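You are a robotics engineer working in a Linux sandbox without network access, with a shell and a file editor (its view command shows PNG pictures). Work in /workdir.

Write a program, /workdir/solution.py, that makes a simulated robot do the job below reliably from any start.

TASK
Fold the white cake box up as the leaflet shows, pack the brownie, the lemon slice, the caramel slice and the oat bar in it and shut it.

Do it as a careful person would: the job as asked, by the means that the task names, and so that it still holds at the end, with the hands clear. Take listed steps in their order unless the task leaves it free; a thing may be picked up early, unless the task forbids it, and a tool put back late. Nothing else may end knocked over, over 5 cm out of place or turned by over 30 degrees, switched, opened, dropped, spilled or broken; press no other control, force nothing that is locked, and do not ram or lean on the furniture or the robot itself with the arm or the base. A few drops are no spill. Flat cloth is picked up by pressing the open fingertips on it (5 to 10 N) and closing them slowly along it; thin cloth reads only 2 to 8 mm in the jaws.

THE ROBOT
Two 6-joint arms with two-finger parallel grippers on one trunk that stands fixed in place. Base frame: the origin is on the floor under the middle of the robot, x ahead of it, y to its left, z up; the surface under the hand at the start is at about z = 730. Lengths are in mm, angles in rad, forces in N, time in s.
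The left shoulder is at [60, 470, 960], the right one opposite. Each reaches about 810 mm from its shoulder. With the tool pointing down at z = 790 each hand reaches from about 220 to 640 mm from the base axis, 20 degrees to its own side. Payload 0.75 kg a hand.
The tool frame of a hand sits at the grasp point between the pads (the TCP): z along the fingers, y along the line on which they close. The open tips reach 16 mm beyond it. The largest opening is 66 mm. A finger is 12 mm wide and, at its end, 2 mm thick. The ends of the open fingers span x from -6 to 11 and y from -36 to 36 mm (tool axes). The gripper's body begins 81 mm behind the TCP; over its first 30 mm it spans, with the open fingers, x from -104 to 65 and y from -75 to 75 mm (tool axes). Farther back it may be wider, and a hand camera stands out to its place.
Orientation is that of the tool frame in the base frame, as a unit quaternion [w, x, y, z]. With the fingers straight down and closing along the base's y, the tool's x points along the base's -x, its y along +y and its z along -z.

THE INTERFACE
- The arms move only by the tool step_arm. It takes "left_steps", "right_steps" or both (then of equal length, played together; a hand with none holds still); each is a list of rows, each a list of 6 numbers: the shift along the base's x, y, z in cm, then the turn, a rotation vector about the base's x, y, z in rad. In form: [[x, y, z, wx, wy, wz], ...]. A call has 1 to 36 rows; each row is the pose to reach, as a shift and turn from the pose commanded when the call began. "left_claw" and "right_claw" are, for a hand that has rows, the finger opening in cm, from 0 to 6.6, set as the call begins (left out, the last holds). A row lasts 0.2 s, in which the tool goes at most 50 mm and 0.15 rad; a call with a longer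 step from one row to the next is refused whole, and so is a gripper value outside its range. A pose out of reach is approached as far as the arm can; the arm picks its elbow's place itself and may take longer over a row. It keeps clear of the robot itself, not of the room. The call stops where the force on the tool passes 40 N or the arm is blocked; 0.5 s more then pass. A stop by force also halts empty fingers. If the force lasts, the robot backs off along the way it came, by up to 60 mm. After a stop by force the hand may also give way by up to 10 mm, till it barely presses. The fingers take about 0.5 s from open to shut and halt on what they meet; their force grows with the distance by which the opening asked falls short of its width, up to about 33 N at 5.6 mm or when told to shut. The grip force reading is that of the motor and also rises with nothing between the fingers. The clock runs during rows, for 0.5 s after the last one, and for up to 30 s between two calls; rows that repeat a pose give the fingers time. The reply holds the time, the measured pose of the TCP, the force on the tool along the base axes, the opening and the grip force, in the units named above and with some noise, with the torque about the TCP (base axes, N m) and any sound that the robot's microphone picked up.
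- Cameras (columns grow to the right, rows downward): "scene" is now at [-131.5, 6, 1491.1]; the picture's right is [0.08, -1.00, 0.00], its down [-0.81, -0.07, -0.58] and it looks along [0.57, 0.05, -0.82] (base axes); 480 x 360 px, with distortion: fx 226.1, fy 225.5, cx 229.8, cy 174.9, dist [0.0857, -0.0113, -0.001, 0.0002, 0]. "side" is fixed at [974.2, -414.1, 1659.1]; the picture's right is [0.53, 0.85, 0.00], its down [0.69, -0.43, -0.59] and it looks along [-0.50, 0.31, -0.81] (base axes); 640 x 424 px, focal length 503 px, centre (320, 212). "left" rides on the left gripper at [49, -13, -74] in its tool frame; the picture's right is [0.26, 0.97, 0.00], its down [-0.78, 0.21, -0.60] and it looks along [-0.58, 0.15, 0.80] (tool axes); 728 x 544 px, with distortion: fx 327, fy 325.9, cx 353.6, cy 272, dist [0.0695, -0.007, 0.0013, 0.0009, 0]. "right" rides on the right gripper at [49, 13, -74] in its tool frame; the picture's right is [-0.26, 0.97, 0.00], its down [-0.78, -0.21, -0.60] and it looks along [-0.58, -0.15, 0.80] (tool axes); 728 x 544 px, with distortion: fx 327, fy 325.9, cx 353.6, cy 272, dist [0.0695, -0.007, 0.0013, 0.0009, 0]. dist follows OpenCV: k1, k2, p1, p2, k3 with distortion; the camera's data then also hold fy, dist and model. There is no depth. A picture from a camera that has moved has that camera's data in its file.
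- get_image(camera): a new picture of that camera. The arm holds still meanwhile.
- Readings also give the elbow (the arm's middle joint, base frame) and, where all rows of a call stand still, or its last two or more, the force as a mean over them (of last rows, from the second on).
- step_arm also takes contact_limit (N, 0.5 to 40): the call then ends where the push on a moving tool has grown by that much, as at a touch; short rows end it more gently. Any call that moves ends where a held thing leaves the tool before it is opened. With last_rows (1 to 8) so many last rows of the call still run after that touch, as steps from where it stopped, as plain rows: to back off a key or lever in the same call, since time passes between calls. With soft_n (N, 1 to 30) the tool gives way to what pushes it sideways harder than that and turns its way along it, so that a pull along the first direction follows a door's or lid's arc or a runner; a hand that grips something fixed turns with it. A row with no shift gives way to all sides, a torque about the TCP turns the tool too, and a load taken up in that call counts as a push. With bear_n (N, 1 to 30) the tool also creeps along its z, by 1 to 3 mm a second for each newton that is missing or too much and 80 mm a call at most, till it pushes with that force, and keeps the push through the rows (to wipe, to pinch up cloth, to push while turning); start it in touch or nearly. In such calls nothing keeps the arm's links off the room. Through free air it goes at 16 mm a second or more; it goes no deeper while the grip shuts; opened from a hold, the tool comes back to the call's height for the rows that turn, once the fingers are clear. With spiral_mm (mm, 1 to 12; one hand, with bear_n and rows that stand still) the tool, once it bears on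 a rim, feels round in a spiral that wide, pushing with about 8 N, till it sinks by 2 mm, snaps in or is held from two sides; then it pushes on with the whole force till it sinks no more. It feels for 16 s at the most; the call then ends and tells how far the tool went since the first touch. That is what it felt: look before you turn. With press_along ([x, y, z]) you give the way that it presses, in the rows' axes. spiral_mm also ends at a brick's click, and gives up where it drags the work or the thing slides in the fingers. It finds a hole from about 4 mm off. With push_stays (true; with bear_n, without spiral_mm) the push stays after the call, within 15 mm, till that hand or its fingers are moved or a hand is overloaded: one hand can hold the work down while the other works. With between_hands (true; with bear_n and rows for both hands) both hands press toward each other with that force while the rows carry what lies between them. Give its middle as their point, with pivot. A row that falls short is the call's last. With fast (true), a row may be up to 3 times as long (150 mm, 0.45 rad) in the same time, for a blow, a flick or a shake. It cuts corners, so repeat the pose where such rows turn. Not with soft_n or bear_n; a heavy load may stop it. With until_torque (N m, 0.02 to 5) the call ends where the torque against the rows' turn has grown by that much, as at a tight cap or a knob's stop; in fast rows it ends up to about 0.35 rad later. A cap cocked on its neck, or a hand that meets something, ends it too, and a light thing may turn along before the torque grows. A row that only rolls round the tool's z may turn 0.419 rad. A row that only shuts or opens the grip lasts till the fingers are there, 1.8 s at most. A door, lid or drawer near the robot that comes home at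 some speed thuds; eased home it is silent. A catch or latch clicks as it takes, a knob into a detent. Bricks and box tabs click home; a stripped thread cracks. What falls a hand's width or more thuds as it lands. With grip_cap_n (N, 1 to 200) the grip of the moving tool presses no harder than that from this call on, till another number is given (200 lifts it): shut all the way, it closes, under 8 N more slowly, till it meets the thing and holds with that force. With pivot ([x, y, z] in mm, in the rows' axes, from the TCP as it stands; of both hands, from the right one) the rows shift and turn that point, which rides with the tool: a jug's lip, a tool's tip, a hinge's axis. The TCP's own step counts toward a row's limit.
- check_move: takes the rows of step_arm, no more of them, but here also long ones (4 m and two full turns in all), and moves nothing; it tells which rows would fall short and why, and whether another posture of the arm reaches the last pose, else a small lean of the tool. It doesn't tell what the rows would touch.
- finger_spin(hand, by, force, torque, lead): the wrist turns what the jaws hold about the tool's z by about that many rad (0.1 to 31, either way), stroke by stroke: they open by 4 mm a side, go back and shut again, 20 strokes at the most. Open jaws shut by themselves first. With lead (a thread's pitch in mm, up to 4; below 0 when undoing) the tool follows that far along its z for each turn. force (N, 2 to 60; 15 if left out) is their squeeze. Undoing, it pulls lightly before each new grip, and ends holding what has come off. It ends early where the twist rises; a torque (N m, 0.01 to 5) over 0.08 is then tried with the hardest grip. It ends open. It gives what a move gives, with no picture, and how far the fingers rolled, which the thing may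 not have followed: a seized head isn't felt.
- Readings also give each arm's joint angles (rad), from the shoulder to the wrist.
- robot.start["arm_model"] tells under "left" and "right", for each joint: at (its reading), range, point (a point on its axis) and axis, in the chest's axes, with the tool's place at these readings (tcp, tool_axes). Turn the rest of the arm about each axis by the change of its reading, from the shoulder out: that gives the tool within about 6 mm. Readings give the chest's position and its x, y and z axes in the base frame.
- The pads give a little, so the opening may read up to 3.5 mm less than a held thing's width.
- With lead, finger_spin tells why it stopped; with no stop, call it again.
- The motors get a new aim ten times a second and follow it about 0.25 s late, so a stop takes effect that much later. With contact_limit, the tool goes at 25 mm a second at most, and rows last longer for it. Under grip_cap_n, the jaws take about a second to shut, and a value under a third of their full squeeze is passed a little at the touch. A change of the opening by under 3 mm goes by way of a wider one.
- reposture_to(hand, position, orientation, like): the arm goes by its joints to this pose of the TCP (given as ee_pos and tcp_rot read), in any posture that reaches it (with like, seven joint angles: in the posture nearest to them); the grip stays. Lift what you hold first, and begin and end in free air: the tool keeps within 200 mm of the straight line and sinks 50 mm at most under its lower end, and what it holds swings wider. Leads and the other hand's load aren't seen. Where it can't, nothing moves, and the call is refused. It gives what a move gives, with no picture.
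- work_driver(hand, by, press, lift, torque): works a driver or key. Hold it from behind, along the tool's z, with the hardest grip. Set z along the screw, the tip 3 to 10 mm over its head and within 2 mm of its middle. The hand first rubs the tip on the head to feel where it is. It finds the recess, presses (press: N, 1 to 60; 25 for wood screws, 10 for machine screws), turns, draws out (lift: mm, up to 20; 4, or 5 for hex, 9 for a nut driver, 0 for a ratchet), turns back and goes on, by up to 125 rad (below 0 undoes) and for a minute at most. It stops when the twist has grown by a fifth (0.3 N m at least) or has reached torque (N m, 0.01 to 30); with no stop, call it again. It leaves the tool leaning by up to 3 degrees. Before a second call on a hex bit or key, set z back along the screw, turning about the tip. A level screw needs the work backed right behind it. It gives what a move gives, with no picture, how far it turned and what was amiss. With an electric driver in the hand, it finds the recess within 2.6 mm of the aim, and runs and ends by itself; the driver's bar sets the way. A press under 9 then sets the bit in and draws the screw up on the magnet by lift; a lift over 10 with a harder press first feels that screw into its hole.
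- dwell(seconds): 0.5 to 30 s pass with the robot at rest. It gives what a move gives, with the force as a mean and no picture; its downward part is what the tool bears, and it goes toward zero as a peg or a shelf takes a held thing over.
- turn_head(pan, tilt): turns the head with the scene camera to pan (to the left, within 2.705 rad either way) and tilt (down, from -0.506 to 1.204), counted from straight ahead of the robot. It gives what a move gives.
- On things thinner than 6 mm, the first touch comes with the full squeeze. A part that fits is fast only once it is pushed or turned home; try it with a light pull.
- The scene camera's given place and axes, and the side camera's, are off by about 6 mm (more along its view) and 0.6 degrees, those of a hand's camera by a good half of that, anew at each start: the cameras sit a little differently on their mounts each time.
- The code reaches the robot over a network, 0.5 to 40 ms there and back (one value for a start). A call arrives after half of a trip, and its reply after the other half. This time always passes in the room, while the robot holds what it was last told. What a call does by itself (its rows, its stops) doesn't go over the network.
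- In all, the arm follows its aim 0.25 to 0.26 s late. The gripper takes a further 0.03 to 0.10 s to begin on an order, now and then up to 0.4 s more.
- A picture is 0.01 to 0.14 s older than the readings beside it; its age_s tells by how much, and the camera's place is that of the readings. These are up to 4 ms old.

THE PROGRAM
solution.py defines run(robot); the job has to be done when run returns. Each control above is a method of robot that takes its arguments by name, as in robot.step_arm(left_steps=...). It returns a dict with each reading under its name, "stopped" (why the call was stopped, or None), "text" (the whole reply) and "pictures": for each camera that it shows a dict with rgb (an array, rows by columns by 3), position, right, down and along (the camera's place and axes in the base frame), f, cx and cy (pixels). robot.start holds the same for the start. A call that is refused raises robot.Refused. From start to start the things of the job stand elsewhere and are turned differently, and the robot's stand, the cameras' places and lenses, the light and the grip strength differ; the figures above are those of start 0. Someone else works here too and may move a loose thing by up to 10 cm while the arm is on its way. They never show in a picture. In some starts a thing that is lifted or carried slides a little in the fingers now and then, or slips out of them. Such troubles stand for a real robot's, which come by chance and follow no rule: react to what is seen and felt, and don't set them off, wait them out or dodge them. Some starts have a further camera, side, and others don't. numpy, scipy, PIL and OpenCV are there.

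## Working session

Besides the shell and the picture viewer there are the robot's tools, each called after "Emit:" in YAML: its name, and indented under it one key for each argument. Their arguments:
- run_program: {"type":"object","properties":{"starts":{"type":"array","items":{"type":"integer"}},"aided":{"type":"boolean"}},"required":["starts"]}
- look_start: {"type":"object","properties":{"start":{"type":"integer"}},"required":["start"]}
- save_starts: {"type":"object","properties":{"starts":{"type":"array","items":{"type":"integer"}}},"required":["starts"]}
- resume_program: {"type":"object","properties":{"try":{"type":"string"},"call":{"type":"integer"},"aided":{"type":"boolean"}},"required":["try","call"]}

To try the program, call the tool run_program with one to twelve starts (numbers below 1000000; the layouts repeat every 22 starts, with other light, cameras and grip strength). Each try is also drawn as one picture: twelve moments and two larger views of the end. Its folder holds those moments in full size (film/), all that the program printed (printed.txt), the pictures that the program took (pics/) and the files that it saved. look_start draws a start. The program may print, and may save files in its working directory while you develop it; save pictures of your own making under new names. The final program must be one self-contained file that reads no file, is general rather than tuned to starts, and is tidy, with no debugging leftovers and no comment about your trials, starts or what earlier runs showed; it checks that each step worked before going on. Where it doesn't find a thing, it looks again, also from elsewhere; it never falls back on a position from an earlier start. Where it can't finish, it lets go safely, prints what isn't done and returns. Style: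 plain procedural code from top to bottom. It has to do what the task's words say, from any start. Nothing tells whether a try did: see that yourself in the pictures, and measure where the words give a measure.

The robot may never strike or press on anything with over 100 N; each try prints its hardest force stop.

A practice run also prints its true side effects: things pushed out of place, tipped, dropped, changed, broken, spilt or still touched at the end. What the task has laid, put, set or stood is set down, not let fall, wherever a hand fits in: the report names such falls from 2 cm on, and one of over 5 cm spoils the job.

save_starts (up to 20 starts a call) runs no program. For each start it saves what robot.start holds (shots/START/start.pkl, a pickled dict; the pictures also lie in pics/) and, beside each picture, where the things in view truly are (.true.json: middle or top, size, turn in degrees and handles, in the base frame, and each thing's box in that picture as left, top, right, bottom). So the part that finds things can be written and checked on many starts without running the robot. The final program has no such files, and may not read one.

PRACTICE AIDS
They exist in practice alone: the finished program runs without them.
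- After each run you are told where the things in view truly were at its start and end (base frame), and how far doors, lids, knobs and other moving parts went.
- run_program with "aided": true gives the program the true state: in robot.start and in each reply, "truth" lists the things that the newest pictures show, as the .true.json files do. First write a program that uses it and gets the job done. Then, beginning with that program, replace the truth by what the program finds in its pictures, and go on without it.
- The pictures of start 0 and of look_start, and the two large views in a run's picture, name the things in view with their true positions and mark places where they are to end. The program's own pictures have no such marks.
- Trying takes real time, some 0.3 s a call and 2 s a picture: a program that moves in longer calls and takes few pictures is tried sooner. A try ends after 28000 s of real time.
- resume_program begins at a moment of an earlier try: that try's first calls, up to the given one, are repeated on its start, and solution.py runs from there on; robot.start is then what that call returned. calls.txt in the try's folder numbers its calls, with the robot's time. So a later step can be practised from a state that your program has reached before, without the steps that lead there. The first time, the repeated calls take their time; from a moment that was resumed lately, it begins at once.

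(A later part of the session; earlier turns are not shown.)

```bash
cd /workdir && cat src/f_fold.py src/g_pack.py src/h_run.py
```

```text
# ---------------------------------------------------------------- folding

def prise(robot, crease, out, length, start, across, tilt):
    """Lifts the edge of a panel off the table with the right hand.

    One fingertip pins the card just inside the crease, the other closes on the panel's edge,
    and the hand tips over the first one.
    """
    inset = 62 - length * np.cos(start * DEG)

    def pose(lean, opening, force=0, height=0, inward=0, leverage=1):
        point, tool, push = at(crease + (BOARD + height) * EZ - inset * out, pointing(out * np.tan(lean * DEG) - EZ, across),
                               -force * EZ - inward * out, -(out @ across) * opening / 2)
        return point, tool, push * vec(1, 1, 1, leverage, leverage, leverage)

    def span(lean):
        climb = min(0.8, np.sin(start * DEG) + inset * np.sin(lean * DEG) / length)
        return inset * np.cos(lean * DEG) + length * np.sqrt(1 - climb**2) - 1

    travel(robot, {"right": pose(-2.5, 66, 0, 8)}, 60, {"right": 66})
    move(robot, {"right": [pose(-2.5, 66), pose(-2.5, 66, 10, leverage=0), pose(-2.5, 66, 20, leverage=0.3)]}, 3)
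    move(robot, {"right": [pose(-2.7, 61, 20, 0, 2, 0.3)] * 3}, 4, {"right": span(tilt) - 12}, grip_cap_n=15)
    move(robot, {"right": [pose(lean, span(lean), np.interp(lean, (12, 40), (22, 9)), 0, 2)
                           for lean in range(0, tilt + 1, 4)]}, 8)
    robot.dwell(seconds=2)
    move(robot, {"right": [pose(tilt, span(tilt), 0, 2)]}, claws={"right": span(tilt) + 2})
    move(robot, {"right": [pose(tilt, 66, 0, 5), pose(-2.5, 66, 0, 30)]}, 30, {"right": 66}, grip_cap_n=200)


def sweep(robot, crease, out, length, start, across, slant, end, force):
    """Folds a lifted panel over to the angle end with the inside of a right finger and holds it there to set."""
    def pose(fold, gap=0, load=1):
        along, face = (out * np.cos(a * DEG) + EZ * np.sin(a * DEG) for a in (fold, fold + 90))
        point = crease + BOARD / 2 * (EZ - face) + length * along - 11 * (EZ if fold < 90 else along) + gap * out
        tool = pointing(out * np.tan(np.interp(fold, (40, 90), (-10, 0)) * DEG) + EY * np.tan(slant * DEG) - EZ, across)
        push = (face * np.interp(fold, (start, min(start + 20, end - 13), end - 12, end), (0, 5, 5, force))
                - along * np.interp(fold, (35, 60), (5, 0)))
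        return at(np.maximum(point, (-np.inf, -np.inf, 3)), tool, load * push, (out @ across) * 33)

    beside = pose(start, 6, 0)
    move(robot, {"right": [(beside[0] + 30 * EZ, beside[1]), beside]}, 15, {"right": 66})
    move(robot, {"right": [pose(fold) for fold in np.r_[start, np.linspace(start, end, 30)]]}, 8)
    robot.dwell(seconds=10)
    clear = pose(min(90, end - 20), 10, 0)
    move(robot, {"right": [pose(fold, 0, 0) for fold in (150, 130, 110, 90) if fold < end] + [clear, raised(clear, 75)]}, 15)


def fold_panel(robot, name, place, holder, stations, wanted, end):
    """Folds a wall, a wing or the flap up until it stays at the wanted angle or beyond.

    The left hand holds the box as holder says. The stations are where along the crease the
    right hand lifts the edge and where it folds the panel over.
    """
    _, _, crease, out, outline = PANELS[INDEX[name]]
    length, out = max((np.array(outline) - crease) @ out), vec(*out, 0)
    across, along = (-EX, EY) if out[0] else (EY, EX)
    first, second = (vec(*crease, 0) + along * station for station in stations)
    moved, force = {name: (0, 130)}, 7 if wanted > 80 else 5
    look(robot, "right", at(first + 10 * out + 75 * EZ, slanted(0, 0, across)), moved)
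    for _ in range(10):
        if angle(name) >= wanted:
            return
        bring_box(robot, place, 25)
        if not attempt(robot, hold, "left", *holder):
            look_round(robot, moved)
        elif angle(name) < 14:
            attempt(robot, prise, first, out, length, max(angle(name), 0), across, 40)
        elif attempt(robot, sweep, second, out, length, min(angle(name), 80), across, 20 * (name == "far wall"), end, force):
            end, force, wanted = end + 1, min(force + 4, 15), wanted - 1
        look(robot, "right", at(first + 10 * out + 75 * EZ, slanted(0, 0, across)), moved)
    raise GiveUp("the " + name + " is not folded up")


def push_ears(robot, side, hands):
    """Folds a side wall's ears in and pinches their creases: the back ear with the right hand while
    the left holds the wall, and the front ear with the left while the right holds the corner."""
    def pose(hand, outward, onward, height=30):
        lean = 48 if (hand, side) == ("left", "far") else 45
        return at((SIDES[side] * (101.6 + outward), SIGN[hand] * (83 + onward), height),
                  slanted(0, -SIGN[hand] * lean, SIGN[hand] * EX))

    def push(hand, opening):
        move(robot, {hand: [pose(hand, 26, 28, 70), pose(hand, 26, 28)]}, 15, {hand: 0})
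        move(robot, {hand: [pose(hand, -20, 28), pose(hand, -32, 15)]}, 8)
        move(robot, {hand: [pose(hand, -20, 15)] + [pose(hand, -7, onward) for onward in (15, 0, -10, -20, -33)]},
             15, {hand: 52})
        move(robot, {hand: [pose(hand, -4, -33)] * 3}, 15, {hand: opening})

    wall = {hand: pose(hand, 0, -20 if hand in hands else -55, 25) for hand in HANDS}
    holder = "left" if "right" in hands else "right"
    travel(robot, {hand: raised(wall[hand], 80) for hand in HANDS}, 100, {holder: 50})
    move(robot, {holder: [wall[holder]]}, 12)
    move(robot, {holder: [wall[holder]] * 3}, claws={holder: 0}, grip_cap_n=200)
    if "right" in hands:
        push("right", 7)
        move(robot, {"left": [wall["left"], pose("left", 0, -10, 70)]}, 15, {"left": 20})
    if "left" in hands:
        push("left", 9)
        robot.dwell(seconds=2)
    move(robot, {hand: [pose(hand, -15, -35), pose(hand, -15, -10, 70), pose(hand, -15, -10, 90)] if hand in hands
                 else [ARM[hand]["aim"], raised(ARM[hand]["aim"], 90)] for hand in HANDS}, 15, {hand: 52 for hand in HANDS})


def fold_ears(robot, side, place):
    ears = {"left": side + " front ear", "right": side + " back ear"}
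    moved = {side + " wall": (70, 110), ears["left"]: (-20, 140), ears["right"]: (-20, 140)}
    for _ in range(4):
        hands = [hand for hand in HANDS if angle(ears[hand]) < 62]
        if not hands:
            return
        bring_box(robot, place, 12)
        attempt(robot, push_ears, side, hands)
        travel(robot, {"left": aside()})
        look(robot, "right", at((SIDES[side] * 65, -75, 95), slanted(0, 0, -EX)), moved)
    raise GiveUp("the " + side + " wall's ears are not folded in")


def hold_base(robot):
    hold(robot, "right", vec(20, -40, BOARD), tool_frame(70, 35, -90), 18)


def swing_front(robot):
    """Slips a left fingertip under the lifted end of the front wall and swings the wall up."""
    def pose(y, z, slant):
        return at((0, y, z), slanted(0, -slant, EY), finger=33)

    hold_base(robot)
    travel(robot, {"left": pose(204, 10, 30)}, 70, {"left": 66})
    move(robot, {"left": [pose(202, 2, 30), pose(186, 2, 30)]}, 4)
    arc = [(np.interp(fold, (0, 30, 70), (99, 90, 85)), fold * DEG) for fold in range(5, 91, 5)]
    move(robot, {"left": [pose(86.6 + r * np.cos(a), r * np.sin(a), np.interp(a, (0, 0.5, 1.2), (30, 45, 35)))
                          for r, a in arc]}, 10)
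    robot.dwell(seconds=2)
    move(robot, {"left": [pose(110, 100, 35), pose(140, 125, 35), pose(220, 110, 35)]}, 15)


def roll_front(robot):
    """Stands the front wall up with the left hand and rolls its end over the ears, down into the box."""
    def pose(front, top, inner, slant, sideways):
        ways = np.cumsum(vec(front, top, inner, -90)) * DEG
        y, z = vec(86.6, BOARD / 2) + vec(51.2, 6.7, 32, 3) @ np.c_[np.cos(ways), np.sin(ways)]
        return at((-56, y, z), slanted(sideways, -slant, EY), finger=-25)

    hold_base(robot)
    travel(robot, {"left": at((-56, 200, 55), slanted(0, -35, EY), finger=-25)}, headroom() + 30, {"left": 50})
    start = min(angle("front"), 45)
    move(robot, {"left": [at((-56, 200, 90 * np.sin(start * DEG)), slanted(0, -35, EY), finger=-25)] + [
        pose(*stage) for stage in ((start, 0, 0, 35, 0), (55, 3, 3, 35, 0), (70, 8, 8, 35, 0), (76, 15, 10, 35, 3),
                                   (78, 30, 10, 32, 7), (78, 45, 10, 29, 10), (78, 60, 10, 26, 13),
                                   (78, 75, 10, 23, 17), (80, 88, 10, 20, 19))]}, 8)
    move(robot, {"left": [pose(*stage, 20) for stage in ((90, 82, 10, 18), (91, 89, 15, 15), (91, 89, 30, 10),
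                                                         (91, 89, 45, 6), (91, 89, 55, 3))]}, 4)


def lock_front(robot):
    """Pinches the doubled front wall with the left hand and presses its tabs home with the right."""
    def press(height, force=0):
        return at((76, 82, height), tool_frame(95, 36, -90), -force * EZ)

    pinch = at((-56, 83.2, 28), slanted(20, 0, EY))
    if angle("top") + angle("inner") < 120:
        roll_front(robot)
    else:
        travel(robot, {"left": pinch}, headroom(), {"left": 66})
    move(robot, {"left": [pinch] * 4}, claws={"left": 0}, grip_cap_n=200)
    travel(robot, {"right": press(62)}, 80, {"right": 0})
    move(robot, {"right": [press(56, force) for force in (0, 10, 10, 18, 18, 25, 25)]}, 3)
    move(robot, {"left": [pinch] * 6}, claws={"left": 0}, grip_cap_n=8)
    move(robot, {"left": [pinch] * 3}, claws={"left": 50}, grip_cap_n=200)
    rise(robot, 100)


def fold_front(robot, first_place, second_place):
    """Raises the front wall and rolls it over until both tabs have clicked into their slots."""
    moved = {"front": (0, 100), "top": (-5, 100), "inner": (-5, 100)}
    SOUNDS.clear()
    for _ in range(14):
        lift = 109 * np.sin(angle("front") * DEG) + 55 * np.sin((angle("top") + angle("inner")) * DEG)
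        if angle("front") < 20:
            bring_box(robot, first_place, 20)
            if lift < 6.5:
                attempt(robot, prise, vec(-15, 139.3, 0), EY, 54, max(lift, 0), EY, 30)
                look(robot, "right", at((-40, 150, 90), slanted(0, 10, EY)), {"top": (-5, 30), "inner": (-5, 30)})
                continue
            attempt(robot, swing_front)
        else:
            bring_box(robot, second_place, 15)
            attempt(robot, lock_front)
        travel(robot, {"right": at((60, -150, 100), slanted(0, 25, EY))}, 100)
        look(robot, "left", at((-60, 120, 135), slanted(0, -12, EY)), moved)
        if min(angle(name) for name in moved) > 80 and " ".join(SOUNDS).count("click") >= 2:
            return
    raise GiveUp("the front wall's tabs are not locked")


def raise_lid(robot):
    """Pinches both wings square, and raises the back wall and the lid by the near one."""
    def pose(x, fold, height=0):
        along, face = (vec(0, -np.cos(a * DEG), np.sin(a * DEG)) for a in (fold, fold + 90))
        return at(vec(x, -86.5, BOARD / 2) + 150 * along + (22 + height) * face, slanted(0, 25 - 0.65 * fold, -EX))

    start = max(angle("back"), 0)
    hold_front(robot)
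    for x in (96.5, -96.5):
        move(robot, {"right": [raised(ARM["right"]["aim"], headroom()), pose(x, start, 50), pose(x, start)]},
             claws={"right": 40})
        move(robot, {"right": [pose(x, start)] * 8}, claws={"right": 0}, grip_cap_n=14)
        if x < 0:
            move(robot, {"right": [pose(x, fold) for fold in np.linspace(start, 85, 18)]})
            robot.dwell(seconds=10)
        move(robot, {"right": [ARM["right"]["aim"]] * 3}, claws={"right": 30}, grip_cap_n=200)
    rise(robot, 250, ["right"])


def hold_front(robot):
    hold(robot, "left", vec(0, 84, 54), tool_frame(-90, 50, 90), 16)


def fold_lid(robot, place):
    """Folds the lid's wings and flap in and raises the back wall."""
    holder = vec(-20, -55, BOARD), tool_frame(-70, 38, 90), 20
    for side in SIDES:
        fold_panel(robot, side + " wing", place, holder, (-235, -205), 91, 157)
    fold_panel(robot, "flap", place, holder, (0, 0), 52, 100)
    for _ in range(3):
        attempt(robot, raise_lid)
        look(robot, "right", at((-40, -190, 250), slanted(0, 0, EY)), {"back": (0, 90)})
        if angle("back") > 14:
            return
    raise GiveUp("the back wall is not raised")


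# ---------------------------------------------------------------- packing

# Where each cake goes in the box, and how far the hand has to lean to reach there.
CAKE_PLACES = {"lemon slice": (-46, -40, 22), "brownie": (22, -44, 32), "caramel slice": (-46, 30, 10), "oat bar": (22, 24, 18)}


def choose_grasp(name, pose, others):
    """The left hand's tool frame for a cake, its lean along the cake and the width that it grips."""
    size, point = CAKES[name][0], vec(*pose[:2], CAKE_FLOOR + 6)
    choices = []
    for quarter, lean, tilt in itertools.product(range(4), range(CAKE_PLACES[name][2], 35, 2), range(-16, 17, 2)):
        width = size[1 - quarter % 2]
        tool = rot_z(pose[2] + quarter * np.pi / 2) @ rot(EX * tilt * DEG) @ tool_frame(0, lean, 0)
        q = inverse("left", point, tool)
        if width < 56 and 0.3 < q[4] < 2.1 and abs(q[5]) < 2.8:
            tips = point + np.outer((1, -1), tool[:, 1]) * width / 2
            room = min([(abs((tips - vec(*other[:2], 0)) @ rot_z(other[2])) - CAKES[key][0] / 2)[:, :2].max(axis=1).min()
                        for key, other in others.items()] + [16])
            cost = (3 * max(stretch("left", point, tool) - 578, 0) + abs(tilt) + 0.5 * lean + 6 * (quarter % 2)
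                    + 3 * abs(q[5] + 0.5) - 2 * room + max(250 - (point - 150 * tool[:, 2])[0], 0))
            choices.append((cost, tool, lean, width, room))
    return min(choices, key=lambda choice: choice[0])[1:]


def view_from_above(robot, spot, height):
    """A steep view of a spot of the table from the left hand's camera."""
    away = vec(*spot[:2], 0) - SHOULDER["left"] * vec(1, 1, 0)
    point = vec(*spot[:2], TABLE + height) - unit(away) * max(np.linalg.norm(away) - 530, 15)
    travel(robot, {"left": (point, tool_frame(np.arctan2(away[1], away[0]) / DEG, 0, 0))}, 110, {"left": 66})
    return take(robot, "left")


def seek_cake(robot, name):
    """Finds a cake outside the box, and those that lie next to it."""
    middle = ROOM["tray"].mean(axis=0)
    spot = ROOM.get(name, middle)
    for radius, height in ((190, 130), (190, 180), (320, 130), (320, 200), (0, 150)):
        view = view_from_above(robot, spot, height)
        pose = find_cake(view, name, spot, 110, 0.75)
        if pose is not None:
            others = {other: find_cake(view, other, pose, 90, 0.6) for other in CAKES if other != name}
            return pose, {other: seen for other, seen in others.items() if seen is not None}
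        travel(robot, {"left": parked("left")})
        spot = find_cake(take(robot, "scene"), name, middle, radius, 0.4)
        spot = middle if spot is None else spot
    raise GiveUp("the " + name + " is not to be seen")


def move_cake(robot, name, pose, others):
    """Picks a cake up with the left hand and sets it down at its place in the box."""
    for back in (75, 32):
        tool, lean, width, room = choose_grasp(name, pose, others)
        point = vec(*pose[:2], CAKE_FLOOR + 11) + 6 * tool[:, 2] + EZ * abs(tool[2, 1]) * 15
        travel(robot, {"left": (point + back * EZ, tool)}, back + 10, {"left": 66})
        pose = find_cake(take(robot, "left"), name, pose, 12, 0.7) if back > 50 else pose
        if pose is None:
            return
        ROOM[name] = pose
    if find_cake(take(robot, "left"), name, pose, 4, 0.5) is None:
        return
    move(robot, {"left": [(point + 30 * EZ, tool)] * 2 + [(point, tool)] * 2}, 8, {"left": min(66, width + max(room, 8))})
    move(robot, {"left": [(point, tool)] * 7}, claws={"left": 0}, grip_cap_n=8)
    move(robot, {"left": [(point + 36 * EZ, tool)]}, 8)
    if abs(ARM["left"]["width"] - width) > 7:
        raise Stopped("the cake is not in the fingers")
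    x, y, _ = CAKE_PLACES[name]
    over = tool_frame(-90, lean, 0)
    goal = at(vec(x, y, BOARD + 11.5) + 6 * over[:, 2] + EZ * abs(tool[2, 1]) * 15, over)
    travel(robot, {"left": raised(goal, 78)}, 78)
    move(robot, {"left": [goal] * 2}, 8)
    move(robot, {"left": [goal] * 3}, claws={"left": min(66, width + 10)})
    move(robot, {"left": [raised(goal, 90)]}, 12, grip_cap_n=200)


def is_packed(view, name):
    """Whether the view shows a cake on the box's floor, clear of where the wings and the flap come down."""
    pose = find_cake(view, name, BOX[-2:], 90, 0.55)
    if pose is None:
        return False
    middle = vec(*(pose[:2] - BOX[-2:]), 0) @ rot_z(BOX[0])
    half = abs(rot_z(pose[2] - BOX[0])) @ CAKES[name][0] / 2
    return abs(middle[0]) + half[0] < 92 and middle[1] + half[1] < 71 and middle[1] - half[1] > -83


def view_inside(robot):
    travel(robot, {"left": at((-20, 75, 130), slanted(0, -6, EX))}, claws={"left": 66})
    return take(robot, "left")


def pack(robot, place):
    """Packs the cakes, the nearest first, until a look into the box shows all four."""
    travel(robot, {hand: parked(hand) for hand in HANDS}, 130)
    scene = take(robot, "scene")
    for name in CAKES:
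        pose = find_cake(scene, name, ROOM["tray"].mean(axis=0), 190, 0.4)
        ROOM[name] = ROOM["tray"].mean(axis=0) if pose is None else pose
    for _ in range(14):
        view = view_inside(robot)
        if not believe([view], BOX, {}):
            look_round(robot, {})
            view = view_inside(robot)
        missing = [name for name in CAKES if not is_packed(view, name)]
        if not missing:
            return
        name = min(missing, key=lambda key: np.linalg.norm(ROOM[key][:2] - SHOULDER["left"][:2]))
        attempt(robot, move_cake, name, *seek_cake(robot, name))
    raise GiveUp("not packed: " + ", ".join(missing))


# ---------------------------------------------------------------- shutting

def lower_lid(robot):
    """Swings the lid over with the right hand, tucks its flap in with the left and presses it home."""
    def ray(fold):
        return vec(0, -np.cos(fold * DEG), np.sin(fold * DEG))

    def behind(back, lid, gap, reach=110, push=(0, 0, 0)):
        point = vec(0, -86.5, BOARD / 2) + 51.1 * ray(back) + reach * ray(back + lid) + (BOARD / 2 + gap) * ray(back + lid - 90)
        return at(point, slanted(0, np.interp(back + lid, (20, 50, 120, 160), (65, 70, 60, 35)), -EX), push)

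    def before(y, z, force=0):
        return at((0, y, z), tool_frame(-90, 65, 90), -force * EY)

    def tuck(lid, flap, reach, force=0):
        point = vec(0, -86.5, 52.5) + 163.7 * ray(90 + lid) + reach * ray(90 + lid + flap) + BOARD / 2 * ray(lid + flap)
        return before(*point[1:], force)

    back, lid = angle("back"), min(angle("lid"), 50)
    hold_front(robot)
    travel(robot, {"right": behind(back, lid, 30, 180)}, headroom(), {"right": 66})
    move(robot, {"right": [behind(back, lid, 30, 145)]}, 8)
    move(robot, {"right": [behind(fold, lid, np.interp(fold, (20, 50), (12, 4)), np.interp(lid, (0, 35), (145, 110)))
                           for fold in np.linspace(back, 90, 12)]}, 15)
    move(robot, {"right": [behind(90, fold, 1, np.interp(fold, (0, 35), (145, 110))) for fold in np.linspace(lid, 50, 10)]}, 8)
    move(robot, {"left": [at((0, y, z), tool_frame(-90, 50, 90)) for y, z in ((84, 54), (84, 58), (135, 70))]}, 15)
    move(robot, {"right": [behind(90, fold, 1, push=-EZ) for fold in np.linspace(50, 70, 6)]}, 8)
    move(robot, {"left": [tuck(70, 35, 45), tuck(70, 50, 30), tuck(70, 70, 30, 1), tuck(70, 90, 30, 4), tuck(70, 108, 30, 6)],
                 "right": [behind(90, 70, 1, push=-EZ)] * 3 + [behind(90, 70, 1, push=(0, 3, -3))]}, 4)
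    move(robot, {"right": [behind(90, 82, 2, push=(0, 3, -6))], "left": [tuck(82, 103, 17, 7)]}, 4)
    move(robot, {"left": [before(90, 62), before(140, 66)]}, 8)
    move(robot, {"right": [behind(90, 90, 3, push=-7 * EZ)] * 2}, 2)
    robot.dwell(seconds=10)
    move(robot, {"right": [behind(90, 90, 3), behind(90, 90, 80, 30), behind(90, 90, 150, -50)], "left": [before(140, 120)]}, 8)


def shut(robot):
    """Shuts the lid, and sees that it stays shut with the hands clear."""
    for _ in range(4):
        attempt(robot, lower_lid)
        robot.dwell(seconds=10)
        look_round(robot, {"back": (10, 100), "lid": (0, 100)})
        if angle("back") > 80 and angle("back") + angle("lid") > 176:
            return
    raise GiveUp("the lid is not shut")


def run(robot):
    read(robot.start)
    seat_cameras(robot.start)
    for hand in HANDS:
        reposture(robot, hand, *parked(hand))
    try:
        calibrate(robot)
        tray_edge = ROOM["tray"][:, 1].min()
        for_walls = vec(np.clip(ROOM["depth"] - 190, 380, 405), np.clip(tray_edge - 220, -175, -150), 0)
        for_front = vec(352, for_walls[1], 4 * DEG)
        for_lid = vec(380, np.clip(tray_edge - 108, -60, -45), 0)
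        bring_box(robot, for_walls, 9)
        for side in SIDES:
            fold_panel(robot, side + " wall", for_walls, (vec(0, 100, BOARD), tool_frame(-70, 40, 0), 18), (-70, -55), 87, 148)
        rise(robot, 90)
        fold_ears(robot, "near", vec(400, for_walls[1], 0))
        fold_ears(robot, "far", for_front)
        fold_front(robot, for_front, for_lid)
        fold_lid(robot, for_lid)
        pack(robot, for_lid)
        shut(robot)
        print("The box is folded, packed and shut.")
    except (GiveUp, Stopped, robot.Refused) as trouble:
        let_go(robot)
        print("Not finished:", trouble)
```

```bash
cd /workdir && cat src/b_see.py
```

```text
# ---------------------------------------------------------------- the cameras

# How far the scene camera is shifted and turned from where it is said to be.
SCENE_ERROR = np.zeros(6)


def stated_pose(picture):
    axes = np.transpose([picture["right"], picture["down"], picture["along"]])
    return np.array(picture["position"], float), Rotation.from_matrix(axes).as_matrix()


def seat_cameras(start):
    """Notes where each hand's camera is said to sit on its tool."""
    for hand in HANDS:
        position, axes = stated_pose(start["pictures"][hand])
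        point, tool = forward(hand, ARM[hand]["q"])
        ARM[hand]["seat"] = tool.T @ (position - point), tool.T @ axes


def view_of(camera, picture):
    """A picture with its camera's true pose, how much card each pixel shows and what the hands hide."""
    position, axes = stated_pose(picture)
    rgb = gaussian_filter(np.asarray(picture["rgb"], np.float32), (0.7, 0.7, 0))
    view = {"camera": camera, "rgb": rgb, "position": position, "axes": axes,
            "focal": vec(picture["f"], picture.get("fy", picture["f"])),
            "centre": vec(picture["cx"], picture["cy"]), "dist": picture.get("dist", np.zeros(5))}
    if camera in HANDS:
        view["seat"] = ARM[camera]["seat"]
        tool = axes @ view["seat"][1].T
        view["q"] = inverse(camera, position - tool @ view["seat"][0], tool)
        view["position"], view["axes"] = camera_pose(view, ARM[camera]["offset"], ARM[camera]["mount"])
    else:
        view = nudged(view, SCENE_ERROR)
    light = rgb.max(axis=2) / np.percentile(rgb.max(axis=2), 97)
    blueness = rgb[..., 2] / (rgb[..., 0] + 1)
    wooden = (abs(blueness - 0.53) < 0.14) & (abs(rgb[..., 1] / (rgb[..., 0] + 1) - 0.78) < 0.1) & (light > 0.4)
    view["wood"] = np.median(np.vstack([rgb[wooden], (80, 64, 44)]), axis=0)
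    wood = view["wood"][2] / view["wood"][0]
    card = rgb[..., 2] - wood * rgb[..., 0]
    view["card"] = card / ((1 - wood) * np.percentile(rgb[..., 1], 97))
    view["grey"] = np.clip((blueness / wood - 1.2) / 0.5, 0, 1)
    size = 9 if camera in HANDS else 3
    dark = cv2.morphologyEx((light < 0.3).astype(np.uint8), cv2.MORPH_OPEN, np.ones((size, size)))
    view["hidden"] = cv2.dilate(dark, np.ones((size, size)))
    return view


def take(robot, camera):
    return view_of(camera, robot.get_image(camera=camera)["pictures"][camera])


def camera_pose(view, offset, mount):
    point, tool = forward(view["camera"], view["q"] + offset)
    return point + tool @ (view["seat"][0] + mount[:3]), tool @ rot(mount[3:]) @ view["seat"][1]


def nudged(view, change):
    return dict(view, position=view["position"] + change[:3], axes=rot(change[3:]) @ view["axes"])


def project(view, points):
    """The pixels at which points show; those behind the camera fall far outside the picture."""
    local = (points - view["position"]) @ view["axes"]
    flat = np.clip(local[..., :2] / np.maximum(local[..., 2:], 1e-3), -1.7, 1.7)
    x, y = flat[..., 0], flat[..., 1]
    k1, k2, p1, p2, k3 = view["dist"]
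    r = x * x + y * y
    gain = 1 + r * (k1 + r * (k2 + r * k3))
    return view["centre"] + view["focal"] * np.stack([x * gain + 2 * p1 * x * y + p2 * (r + 2 * x * x),
                                                      y * gain + p1 * (r + 2 * y * y) + 2 * p2 * x * y], -1)


def sample(image, pixels, outside=0.0):
    return map_coordinates(image, [pixels[..., 1], pixels[..., 0]], order=1, cval=outside)


def settle(residuals, state, rounds=1):
    """Least squares by Gauss-Newton steps; gives the new state and its covariance."""
    for _ in range(rounds):
        now = residuals(state)
        slope = np.array([residuals(state + step) - now for step in np.eye(len(state)) * 1e-3]).T * 1e3
        covariance = np.linalg.inv(slope.T @ slope)
        state = state - covariance @ slope.T @ now
    return state, covariance


# ---------------------------------------------------------------- the box's shape

# The box's frame has its origin under the middle of the base, x across the side walls and
# y toward the front wall. Each panel: its name, the panel that it hinges on, a point on that
# crease, the way that it leads off from the crease, and its outline in the flat blank.
BOARD = 2.8
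SIDES = {"near": -1.0, "far": 1.0}


def both_halves(*half):
    return list(half) + [(-x, y) for x, y in half[::-1]]


PANELS = [
    ("base", None, (0, 0), (0, 1), both_halves((101.6, -86.5), (101.6, 86.6))),
    ("front", "base", (0, 86.6), (0, 1), both_halves((103.5, 86.6), (103.5, 137.8))),
    ("top", "front", (0, 137.8), (0, 1), both_halves((99.7, 137.8), (99.3, 144.5))),
    ("inner", "top", (0, 144.5), (0, 1),
     both_halves((99.3, 144.5), (96.3, 193.3), (73.7, 193.3), (72, 196), (40, 196), (38.3, 193.3))),
    ("back", "base", (0, -86.5), (0, -1), both_halves((101.8, -137.6), (101.8, -86.5))),
    ("lid", "back", (0, -137.6), (0, -1), both_halves((98.3, -301.3), (98.3, -137.6))),
    ("flap", "lid", (0, -301.3), (0, -1), both_halves((81, -344.5), (92.3, -301.3)))]
for side, way in SIDES.items():
    PANELS += [(side + name, parent, (way * x, y), (way * out_x, out_y), [(way * u, v) for u, v in outline][::int(way)])
               for name, parent, (x, y), (out_x, out_y), outline in (
        (" wall", "base", (101.6, 0), (1, 0), [(101.6, -83.2), (152.8, -83.2), (152.8, 83.2), (101.6, 83.2)]),
        (" front ear", side + " wall", (0, 83.2), (0, 1),
         [(105.3, 83.2), (150.8, 83.2), (150.8, 123), (141, 142.7), (105.3, 142.7)]),
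        (" back ear", side + " wall", (0, -83.2), (0, -1),
         [(105.3, -142), (141, -142), (150.8, -121.7), (150.8, -83.2), (105.3, -83.2)]),
        (" wing", "lid", (97.1, 0), (1, 0), [(98.3, -294), (140.3, -278.3), (140.3, -191.5), (132, -176),
                                             (123.5, -162), (115, -152), (107, -147), (98.3, -144.3)]))]
SLOTS = [[(x, 77), (x, 81.7), (x + 36.5, 81.7), (x + 36.5, 77)] for x in (-74.5, 38)]
INDEX = {panel[0]: index for index, panel in enumerate(PANELS)}

# The box as last seen: the angle of each panel to the one it hinges on, then its x and y.
# The base's angle is the box's turn on the table.
BOX = np.zeros(len(PANELS) + 2)


def blank_cell(points):
    """The row and column of the blank's plan in which flat points lie."""
    cells = np.clip(np.nan_to_num(points[..., :2]) * 4 + 1440.5, 0, 2399).astype(int)
    return cells[..., 1], cells[..., 0]


def draw_blank():
    """A plan that tells the panel at each place of the blank, and points along all the panels' edges."""
    plan = np.full((2400, 2400), -1, np.int16)
    outlines = [(index, index, np.array(panel[4], float)) for index, panel in enumerate(PANELS)]
    edges = []
    for index, fill, outline in outlines + [(0, -1, np.array(slot, float)) for slot in SLOTS]:
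        cv2.fillPoly(plan, [np.int32(np.transpose(blank_cell(outline)[::-1]))], fill)
        for a, b in zip(outline, np.roll(outline, -1, axis=0)):
            count, along = int(np.linalg.norm(b - a) / 5), unit(b - a)
            edges += [(index, *(a + (b - a) * (i + 0.5) / count), BOARD / 2, along[1], -along[0], 0)
                      for i in range(count)]
    edges = np.array(edges)
    owner, points, normals = edges[:, 0].astype(int), edges[:, 1:4], edges[:, 4:]
    return plan, owner, points, normals, plan[blank_cell(points + 0.8 * normals)] < 0


PLAN, EDGE_OWNER, EDGE_POINT, EDGE_NORMAL, EDGE_IS_CUT = draw_blank()


def panel_frames(box):
    """The turn and the shift that take each panel from the flat blank to the room."""
    turns, shifts = [rot_z(box[0])], [vec(box[-2], box[-1], TABLE)]
    for angle, (_, parent, crease, out, _) in zip(box[1:], PANELS[1:]):
        turn, crease = turns[INDEX[parent]], vec(*crease, BOARD / 2)
        turns.append(turn @ rot(vec(out[1], -out[0], 0) * angle))
        shifts.append(shifts[INDEX[parent]] + (turn - turns[-1]) @ crease)
    return np.array(turns), np.array(shifts)


def first_hit(frames, origin, targets):
    """At what share of the way from origin to each target a ray first meets the card."""
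    turns, shifts = frames
    start = np.einsum("pji,pj->pi", turns, origin - shifts)[:, None]
    rays = (targets - origin) @ turns + 1e-9
    share = (BOARD / 2 - start[..., 2]) / rays[..., 2]
    met = PLAN[blank_cell(start + rays * share[..., None])] == np.arange(len(PANELS))[:, None]
    return np.where(met & (share > 0), share, np.inf).min(axis=0)


def placed(frames, owner, points):
    return np.einsum("nij,nj->ni", frames[0][owner], points) + frames[1][owner]


def family(names):
    """The panels of these names and all that hang on them."""
    members = [INDEX[name] for name in names]
    for name, parent, *_ in PANELS[1:]:
        if INDEX[parent] in members:
            members.append(INDEX[name])
    return members


# ---------------------------------------------------------------- seeing the box

def match_edges(view, box, reach, panels):
    """Seeks the edges at which the card's white should end, within reach pixels of their places.

    Gives their panels and flat points, the pixels found, the way across each edge, how far off
    and how plain it is there, and its weight.
    """
    frames, eye = panel_frames(box), view["position"]
    chosen = np.isin(EDGE_OWNER, panels)
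    owner, flat, out = EDGE_OWNER[chosen], EDGE_POINT[chosen], EDGE_NORMAL[chosen]
    sight = np.einsum("pji,pj->pi", frames[0], eye - frames[1])[owner] - flat
    sight /= np.linalg.norm(sight, axis=1, keepdims=True)
    flat = flat + np.sign(sight[:, 2:]) * EZ * BOARD / 2
    points = placed(frames, owner, flat)
    pixels = project(view, points)
    along = project(view, placed(frames, owner, flat + np.cross(out, EZ))) - pixels + 1e-9
    length = np.linalg.norm(along, axis=1)
    across = along[:, ::-1] * vec(1, -1) / length[:, None]
    width = np.sum(across * (project(view, placed(frames, owner, flat + out)) - pixels), axis=1)
    across *= np.sign(width)[:, None]
    beyond = placed(frames, owner, flat + out * np.where(EDGE_IS_CUT[chosen], 1, 4 / (abs(sight[:, 2]) + 0.05))[:, None])
    rimmed = EDGE_IS_CUT[chosen] & (np.sum(sight * out, axis=1) > 0.15)
    shown = ((sample(view["hidden"], pixels, 1) == 0) & (abs(width) > 0.08) & (first_hit(frames, eye, points) > 1)
             & (rimmed | np.isinf(first_hit(frames, eye, beyond))))
    pixels, across = pixels[shown], across[shown]
    steps = np.arange(-reach - 1.5, reach + 1.6, 0.5)
    line = pixels[:, None] + across[:, None] * steps[:, None]
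    card = sample(view["card"], line)
    drop = (card[:, :-4] - card[:, 4:]) * (sample(view["hidden"], line[:, 4:], 1) == 0)
    peaks = (drop[:, 1:-1] >= drop[:, :-2]) & (drop[:, 1:-1] >= drop[:, 2:])
    best = 1 + np.argmax(peaks * np.tanh(drop[:, 1:-1] / 0.2) * (1 - 0.5 * (steps[3:-3] / reach) ** 2), axis=1)
    before, at, after = (drop[np.arange(len(best)), best + i] for i in (-1, 0, 1))
    off = steps[best + 2] + 0.25 * np.clip((before - after) / np.minimum(before - 2 * at + after, -1e-6), -2, 2)
    return {"owner": owner[shown], "flat": flat[shown], "pixel": pixels + across * off[:, None], "across": across,
            "off": off, "plain": np.clip((at - 0.04) / 0.1, 0, 1), "weight": np.minimum(length[shown], 1.0)}


def support(views, box, panels, reach=2.0):
    """How many of the panels' edges that should show do show, and how many should."""
    matches = [match_edges(view, box, reach, panels) for view in views]
    return (sum(m["weight"] @ (m["plain"] * np.maximum(0, 1 - 0.5 * (m["off"] / reach) ** 2)) for m in matches),
            sum(m["weight"].sum() for m in matches) + 1e-6)


def fit_edges(views, box, box_spread, camera_spread, reaches, panels):
    """Fits the box and the cameras' poses to the edges, each within about its spread.

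    Gives the box, how uncertain its values still are, and the changes of the cameras.
    """
    spread = np.r_[box_spread, np.tile(camera_spread, len(views))]
    free = np.flatnonzero(spread)

    def unpack(state):
        change = np.zeros(len(spread))
        change[free] = state * spread[free]
        return box + change[:len(box)], change[len(box):].reshape(-1, 6)

    def residuals(state):
        guess, changes = unpack(state)
        frames = panel_frames(guess)
        return np.concatenate([state] + [
            np.sum((project(nudged(view, change), placed(frames, m["owner"], m["flat"])) - m["pixel"]) * m["across"], axis=1)
            for view, change, m in zip(views, changes, matches)])

    state = np.zeros(len(free))
    for reach in reaches:
        guess, changes = unpack(state)
        matches = [match_edges(nudged(view, change), guess, reach, panels) for view, change in zip(views, changes)]
        trust = np.concatenate([m["plain"] * m["weight"] for m in matches])
        for scale in (reach / 2, reach / 4):
            misses = residuals(state)[len(free):]
            weights = np.r_[np.ones(len(free)), np.sqrt(trust / (scale**2 + misses**2))]
            state, covariance = settle(lambda values: weights * residuals(values), state)
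    doubt = unpack(np.sqrt(np.diag(covariance)))[0] - box
    return unpack(state)[0], doubt, unpack(state)[1]


ALL_PANELS = list(range(len(PANELS)))
CAMERA_PLAY = vec(0.4, 0.4, 0.4, 0.002, 0.002, 0.002)


def box_spread(shift, fold):
    return np.r_[shift / 200, np.full(len(PANELS) - 1, fold * DEG), shift, shift]


def track(views, box, moved):
    """The box as the views show it; moved gives the least and greatest angle of the panels that were worked on."""
    still = np.setdiff1d(ALL_PANELS, family(moved))
    fits = []
    for reaches in ((5, 3), (24, 16, 10, 6, 3)):
        guess = fit_edges(views, box, box_spread(reaches[0] / 3, 2), CAMERA_PLAY * 0, reaches, still)[0]
        for name in list(moved) * min(len(moved), 2):
            low, high = moved[name]
            trials = np.tile(guess, (2 + int((high - low) / 2), 1))
            trials[:, INDEX[name]] = np.linspace(low, high, len(trials)) * DEG
            scores = [np.dot(support(views, trial, family([name]), 4.0), (1, -0.35)) for trial in trials]
            guess = trials[np.argmax(scores - 2 * abs(trials[:, INDEX[name]] - box[INDEX[name]]))]
        guess, doubt, changes = fit_edges(views, guess, box_spread(3, 3), CAMERA_PLAY, (7, 4, 3), ALL_PANELS)
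        seen = [nudged(view, change) for view, change in zip(views, changes)]
        shown, due = support(seen, guess, ALL_PANELS)
        fits.append((shown - 0.35 * due, guess, doubt, seen))
        if shown > 0.8 * due:
            break
    return max(fits, key=lambda fit: fit[0])[1:]


# The table as a grid of cells, and a patch of such cells round the origin.
CELL = 4.0
GRID = np.dstack(np.meshgrid(np.arange(0, 1000, CELL), np.arange(-800, 800, CELL), TABLE, indexing="ij"))
PATCH = np.dstack(np.meshgrid(np.arange(-95, 96) * CELL, np.arange(-95, 96) * CELL, 0, indexing="ij"))


def seek_shape(view, shapes):
    """Where one of these patches best matches something pale with wood round it: how well, which, and where."""
    pixels = project(view, GRID)
    table = np.float32((2 * sample(view["grey"], pixels) - 1) * (sample(view["hidden"], pixels, 1) == 0))
    found = []
    for index, shape in enumerate(np.float32(shapes)):
        pattern = 2.2 * shape - cv2.erode(shape, np.ones((9, 9))) - cv2.dilate(shape, np.ones((9, 9)))
        pattern /= np.where(pattern > 0, pattern[pattern > 0].sum(), -pattern[pattern < 0].sum())
        scores = cv2.filter2D(table, -1, pattern / 2, borderType=cv2.BORDER_CONSTANT)
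        found.append((scores.max(), index, GRID.reshape(-1, 3)[scores.argmax(), :2]))
    return max(found)


def covered(view, box, cells):
    """Which of these cells the box hides from the camera."""
    return np.isfinite(first_hit(panel_frames(box), view["position"], cells.reshape(-1, 3))).reshape(cells.shape[:2])


def find_box(view, box, turns):
    """Seeks the box all over the table, at each of these turns; None if it doesn't show."""
    score, index, place = seek_shape(view, [covered(view, np.r_[turn, box[1:]], PATCH + vec(*box[-2:], TABLE))
                                            for turn in turns])
    guess = np.r_[turns[index], box[1:-2], place]
    guess = fit_edges([view], guess, box_spread(10, 0), CAMERA_PLAY * 0, (4, 3, 2), ALL_PANELS)[0]
    return guess if score > 0.3 and np.divide(*support([view], guess, ALL_PANELS)) > 0.5 else None


def find_tray(view):
    """The corners of the tray, known by its pale floor round a row of four cakes; None if it doesn't show."""
    turns = np.arange(0, 180, 4) * DEG
    shapes = []
    for turn in turns:
        along, across, _ = np.moveaxis(abs(PATCH @ rot_z(turn)), 2, 0)
        shapes.append((along < 150) & (across < 62) & ((across > 30) | (abs(along % 72 - 36) > 18)))
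    score, index, place = seek_shape(view, shapes)
    corners = np.array([(150, 62, 0), (-150, 62, 0), (-150, -62, 0), (150, -62, 0)]) @ rot_z(-turns[index])
    return corners[:, :2] + place if score > 0.35 else None


def free_depth(view, box, tray):
    """How far ahead the table is free, in front of the robot and to its right."""
    pixels = project(view, GRID)
    known = cv2.fillPoly(np.uint8(covered(view, box, GRID)), [np.int32((tray - GRID[0, 0, :2])[:, ::-1] / CELL)], 1)
    taken = np.uint8((sample(view["grey"], pixels, 1) > 0.5) & (cv2.dilate(known, np.ones((9, 9))) == 0))
    taken = cv2.morphologyEx(taken, cv2.MORPH_OPEN, np.ones((5, 5))) > 0
    x, y = GRID[..., 0], GRID[..., 1]
    return x[taken & (x > 480) & (y > -480) & (y < 120)].min(initial=900)
```

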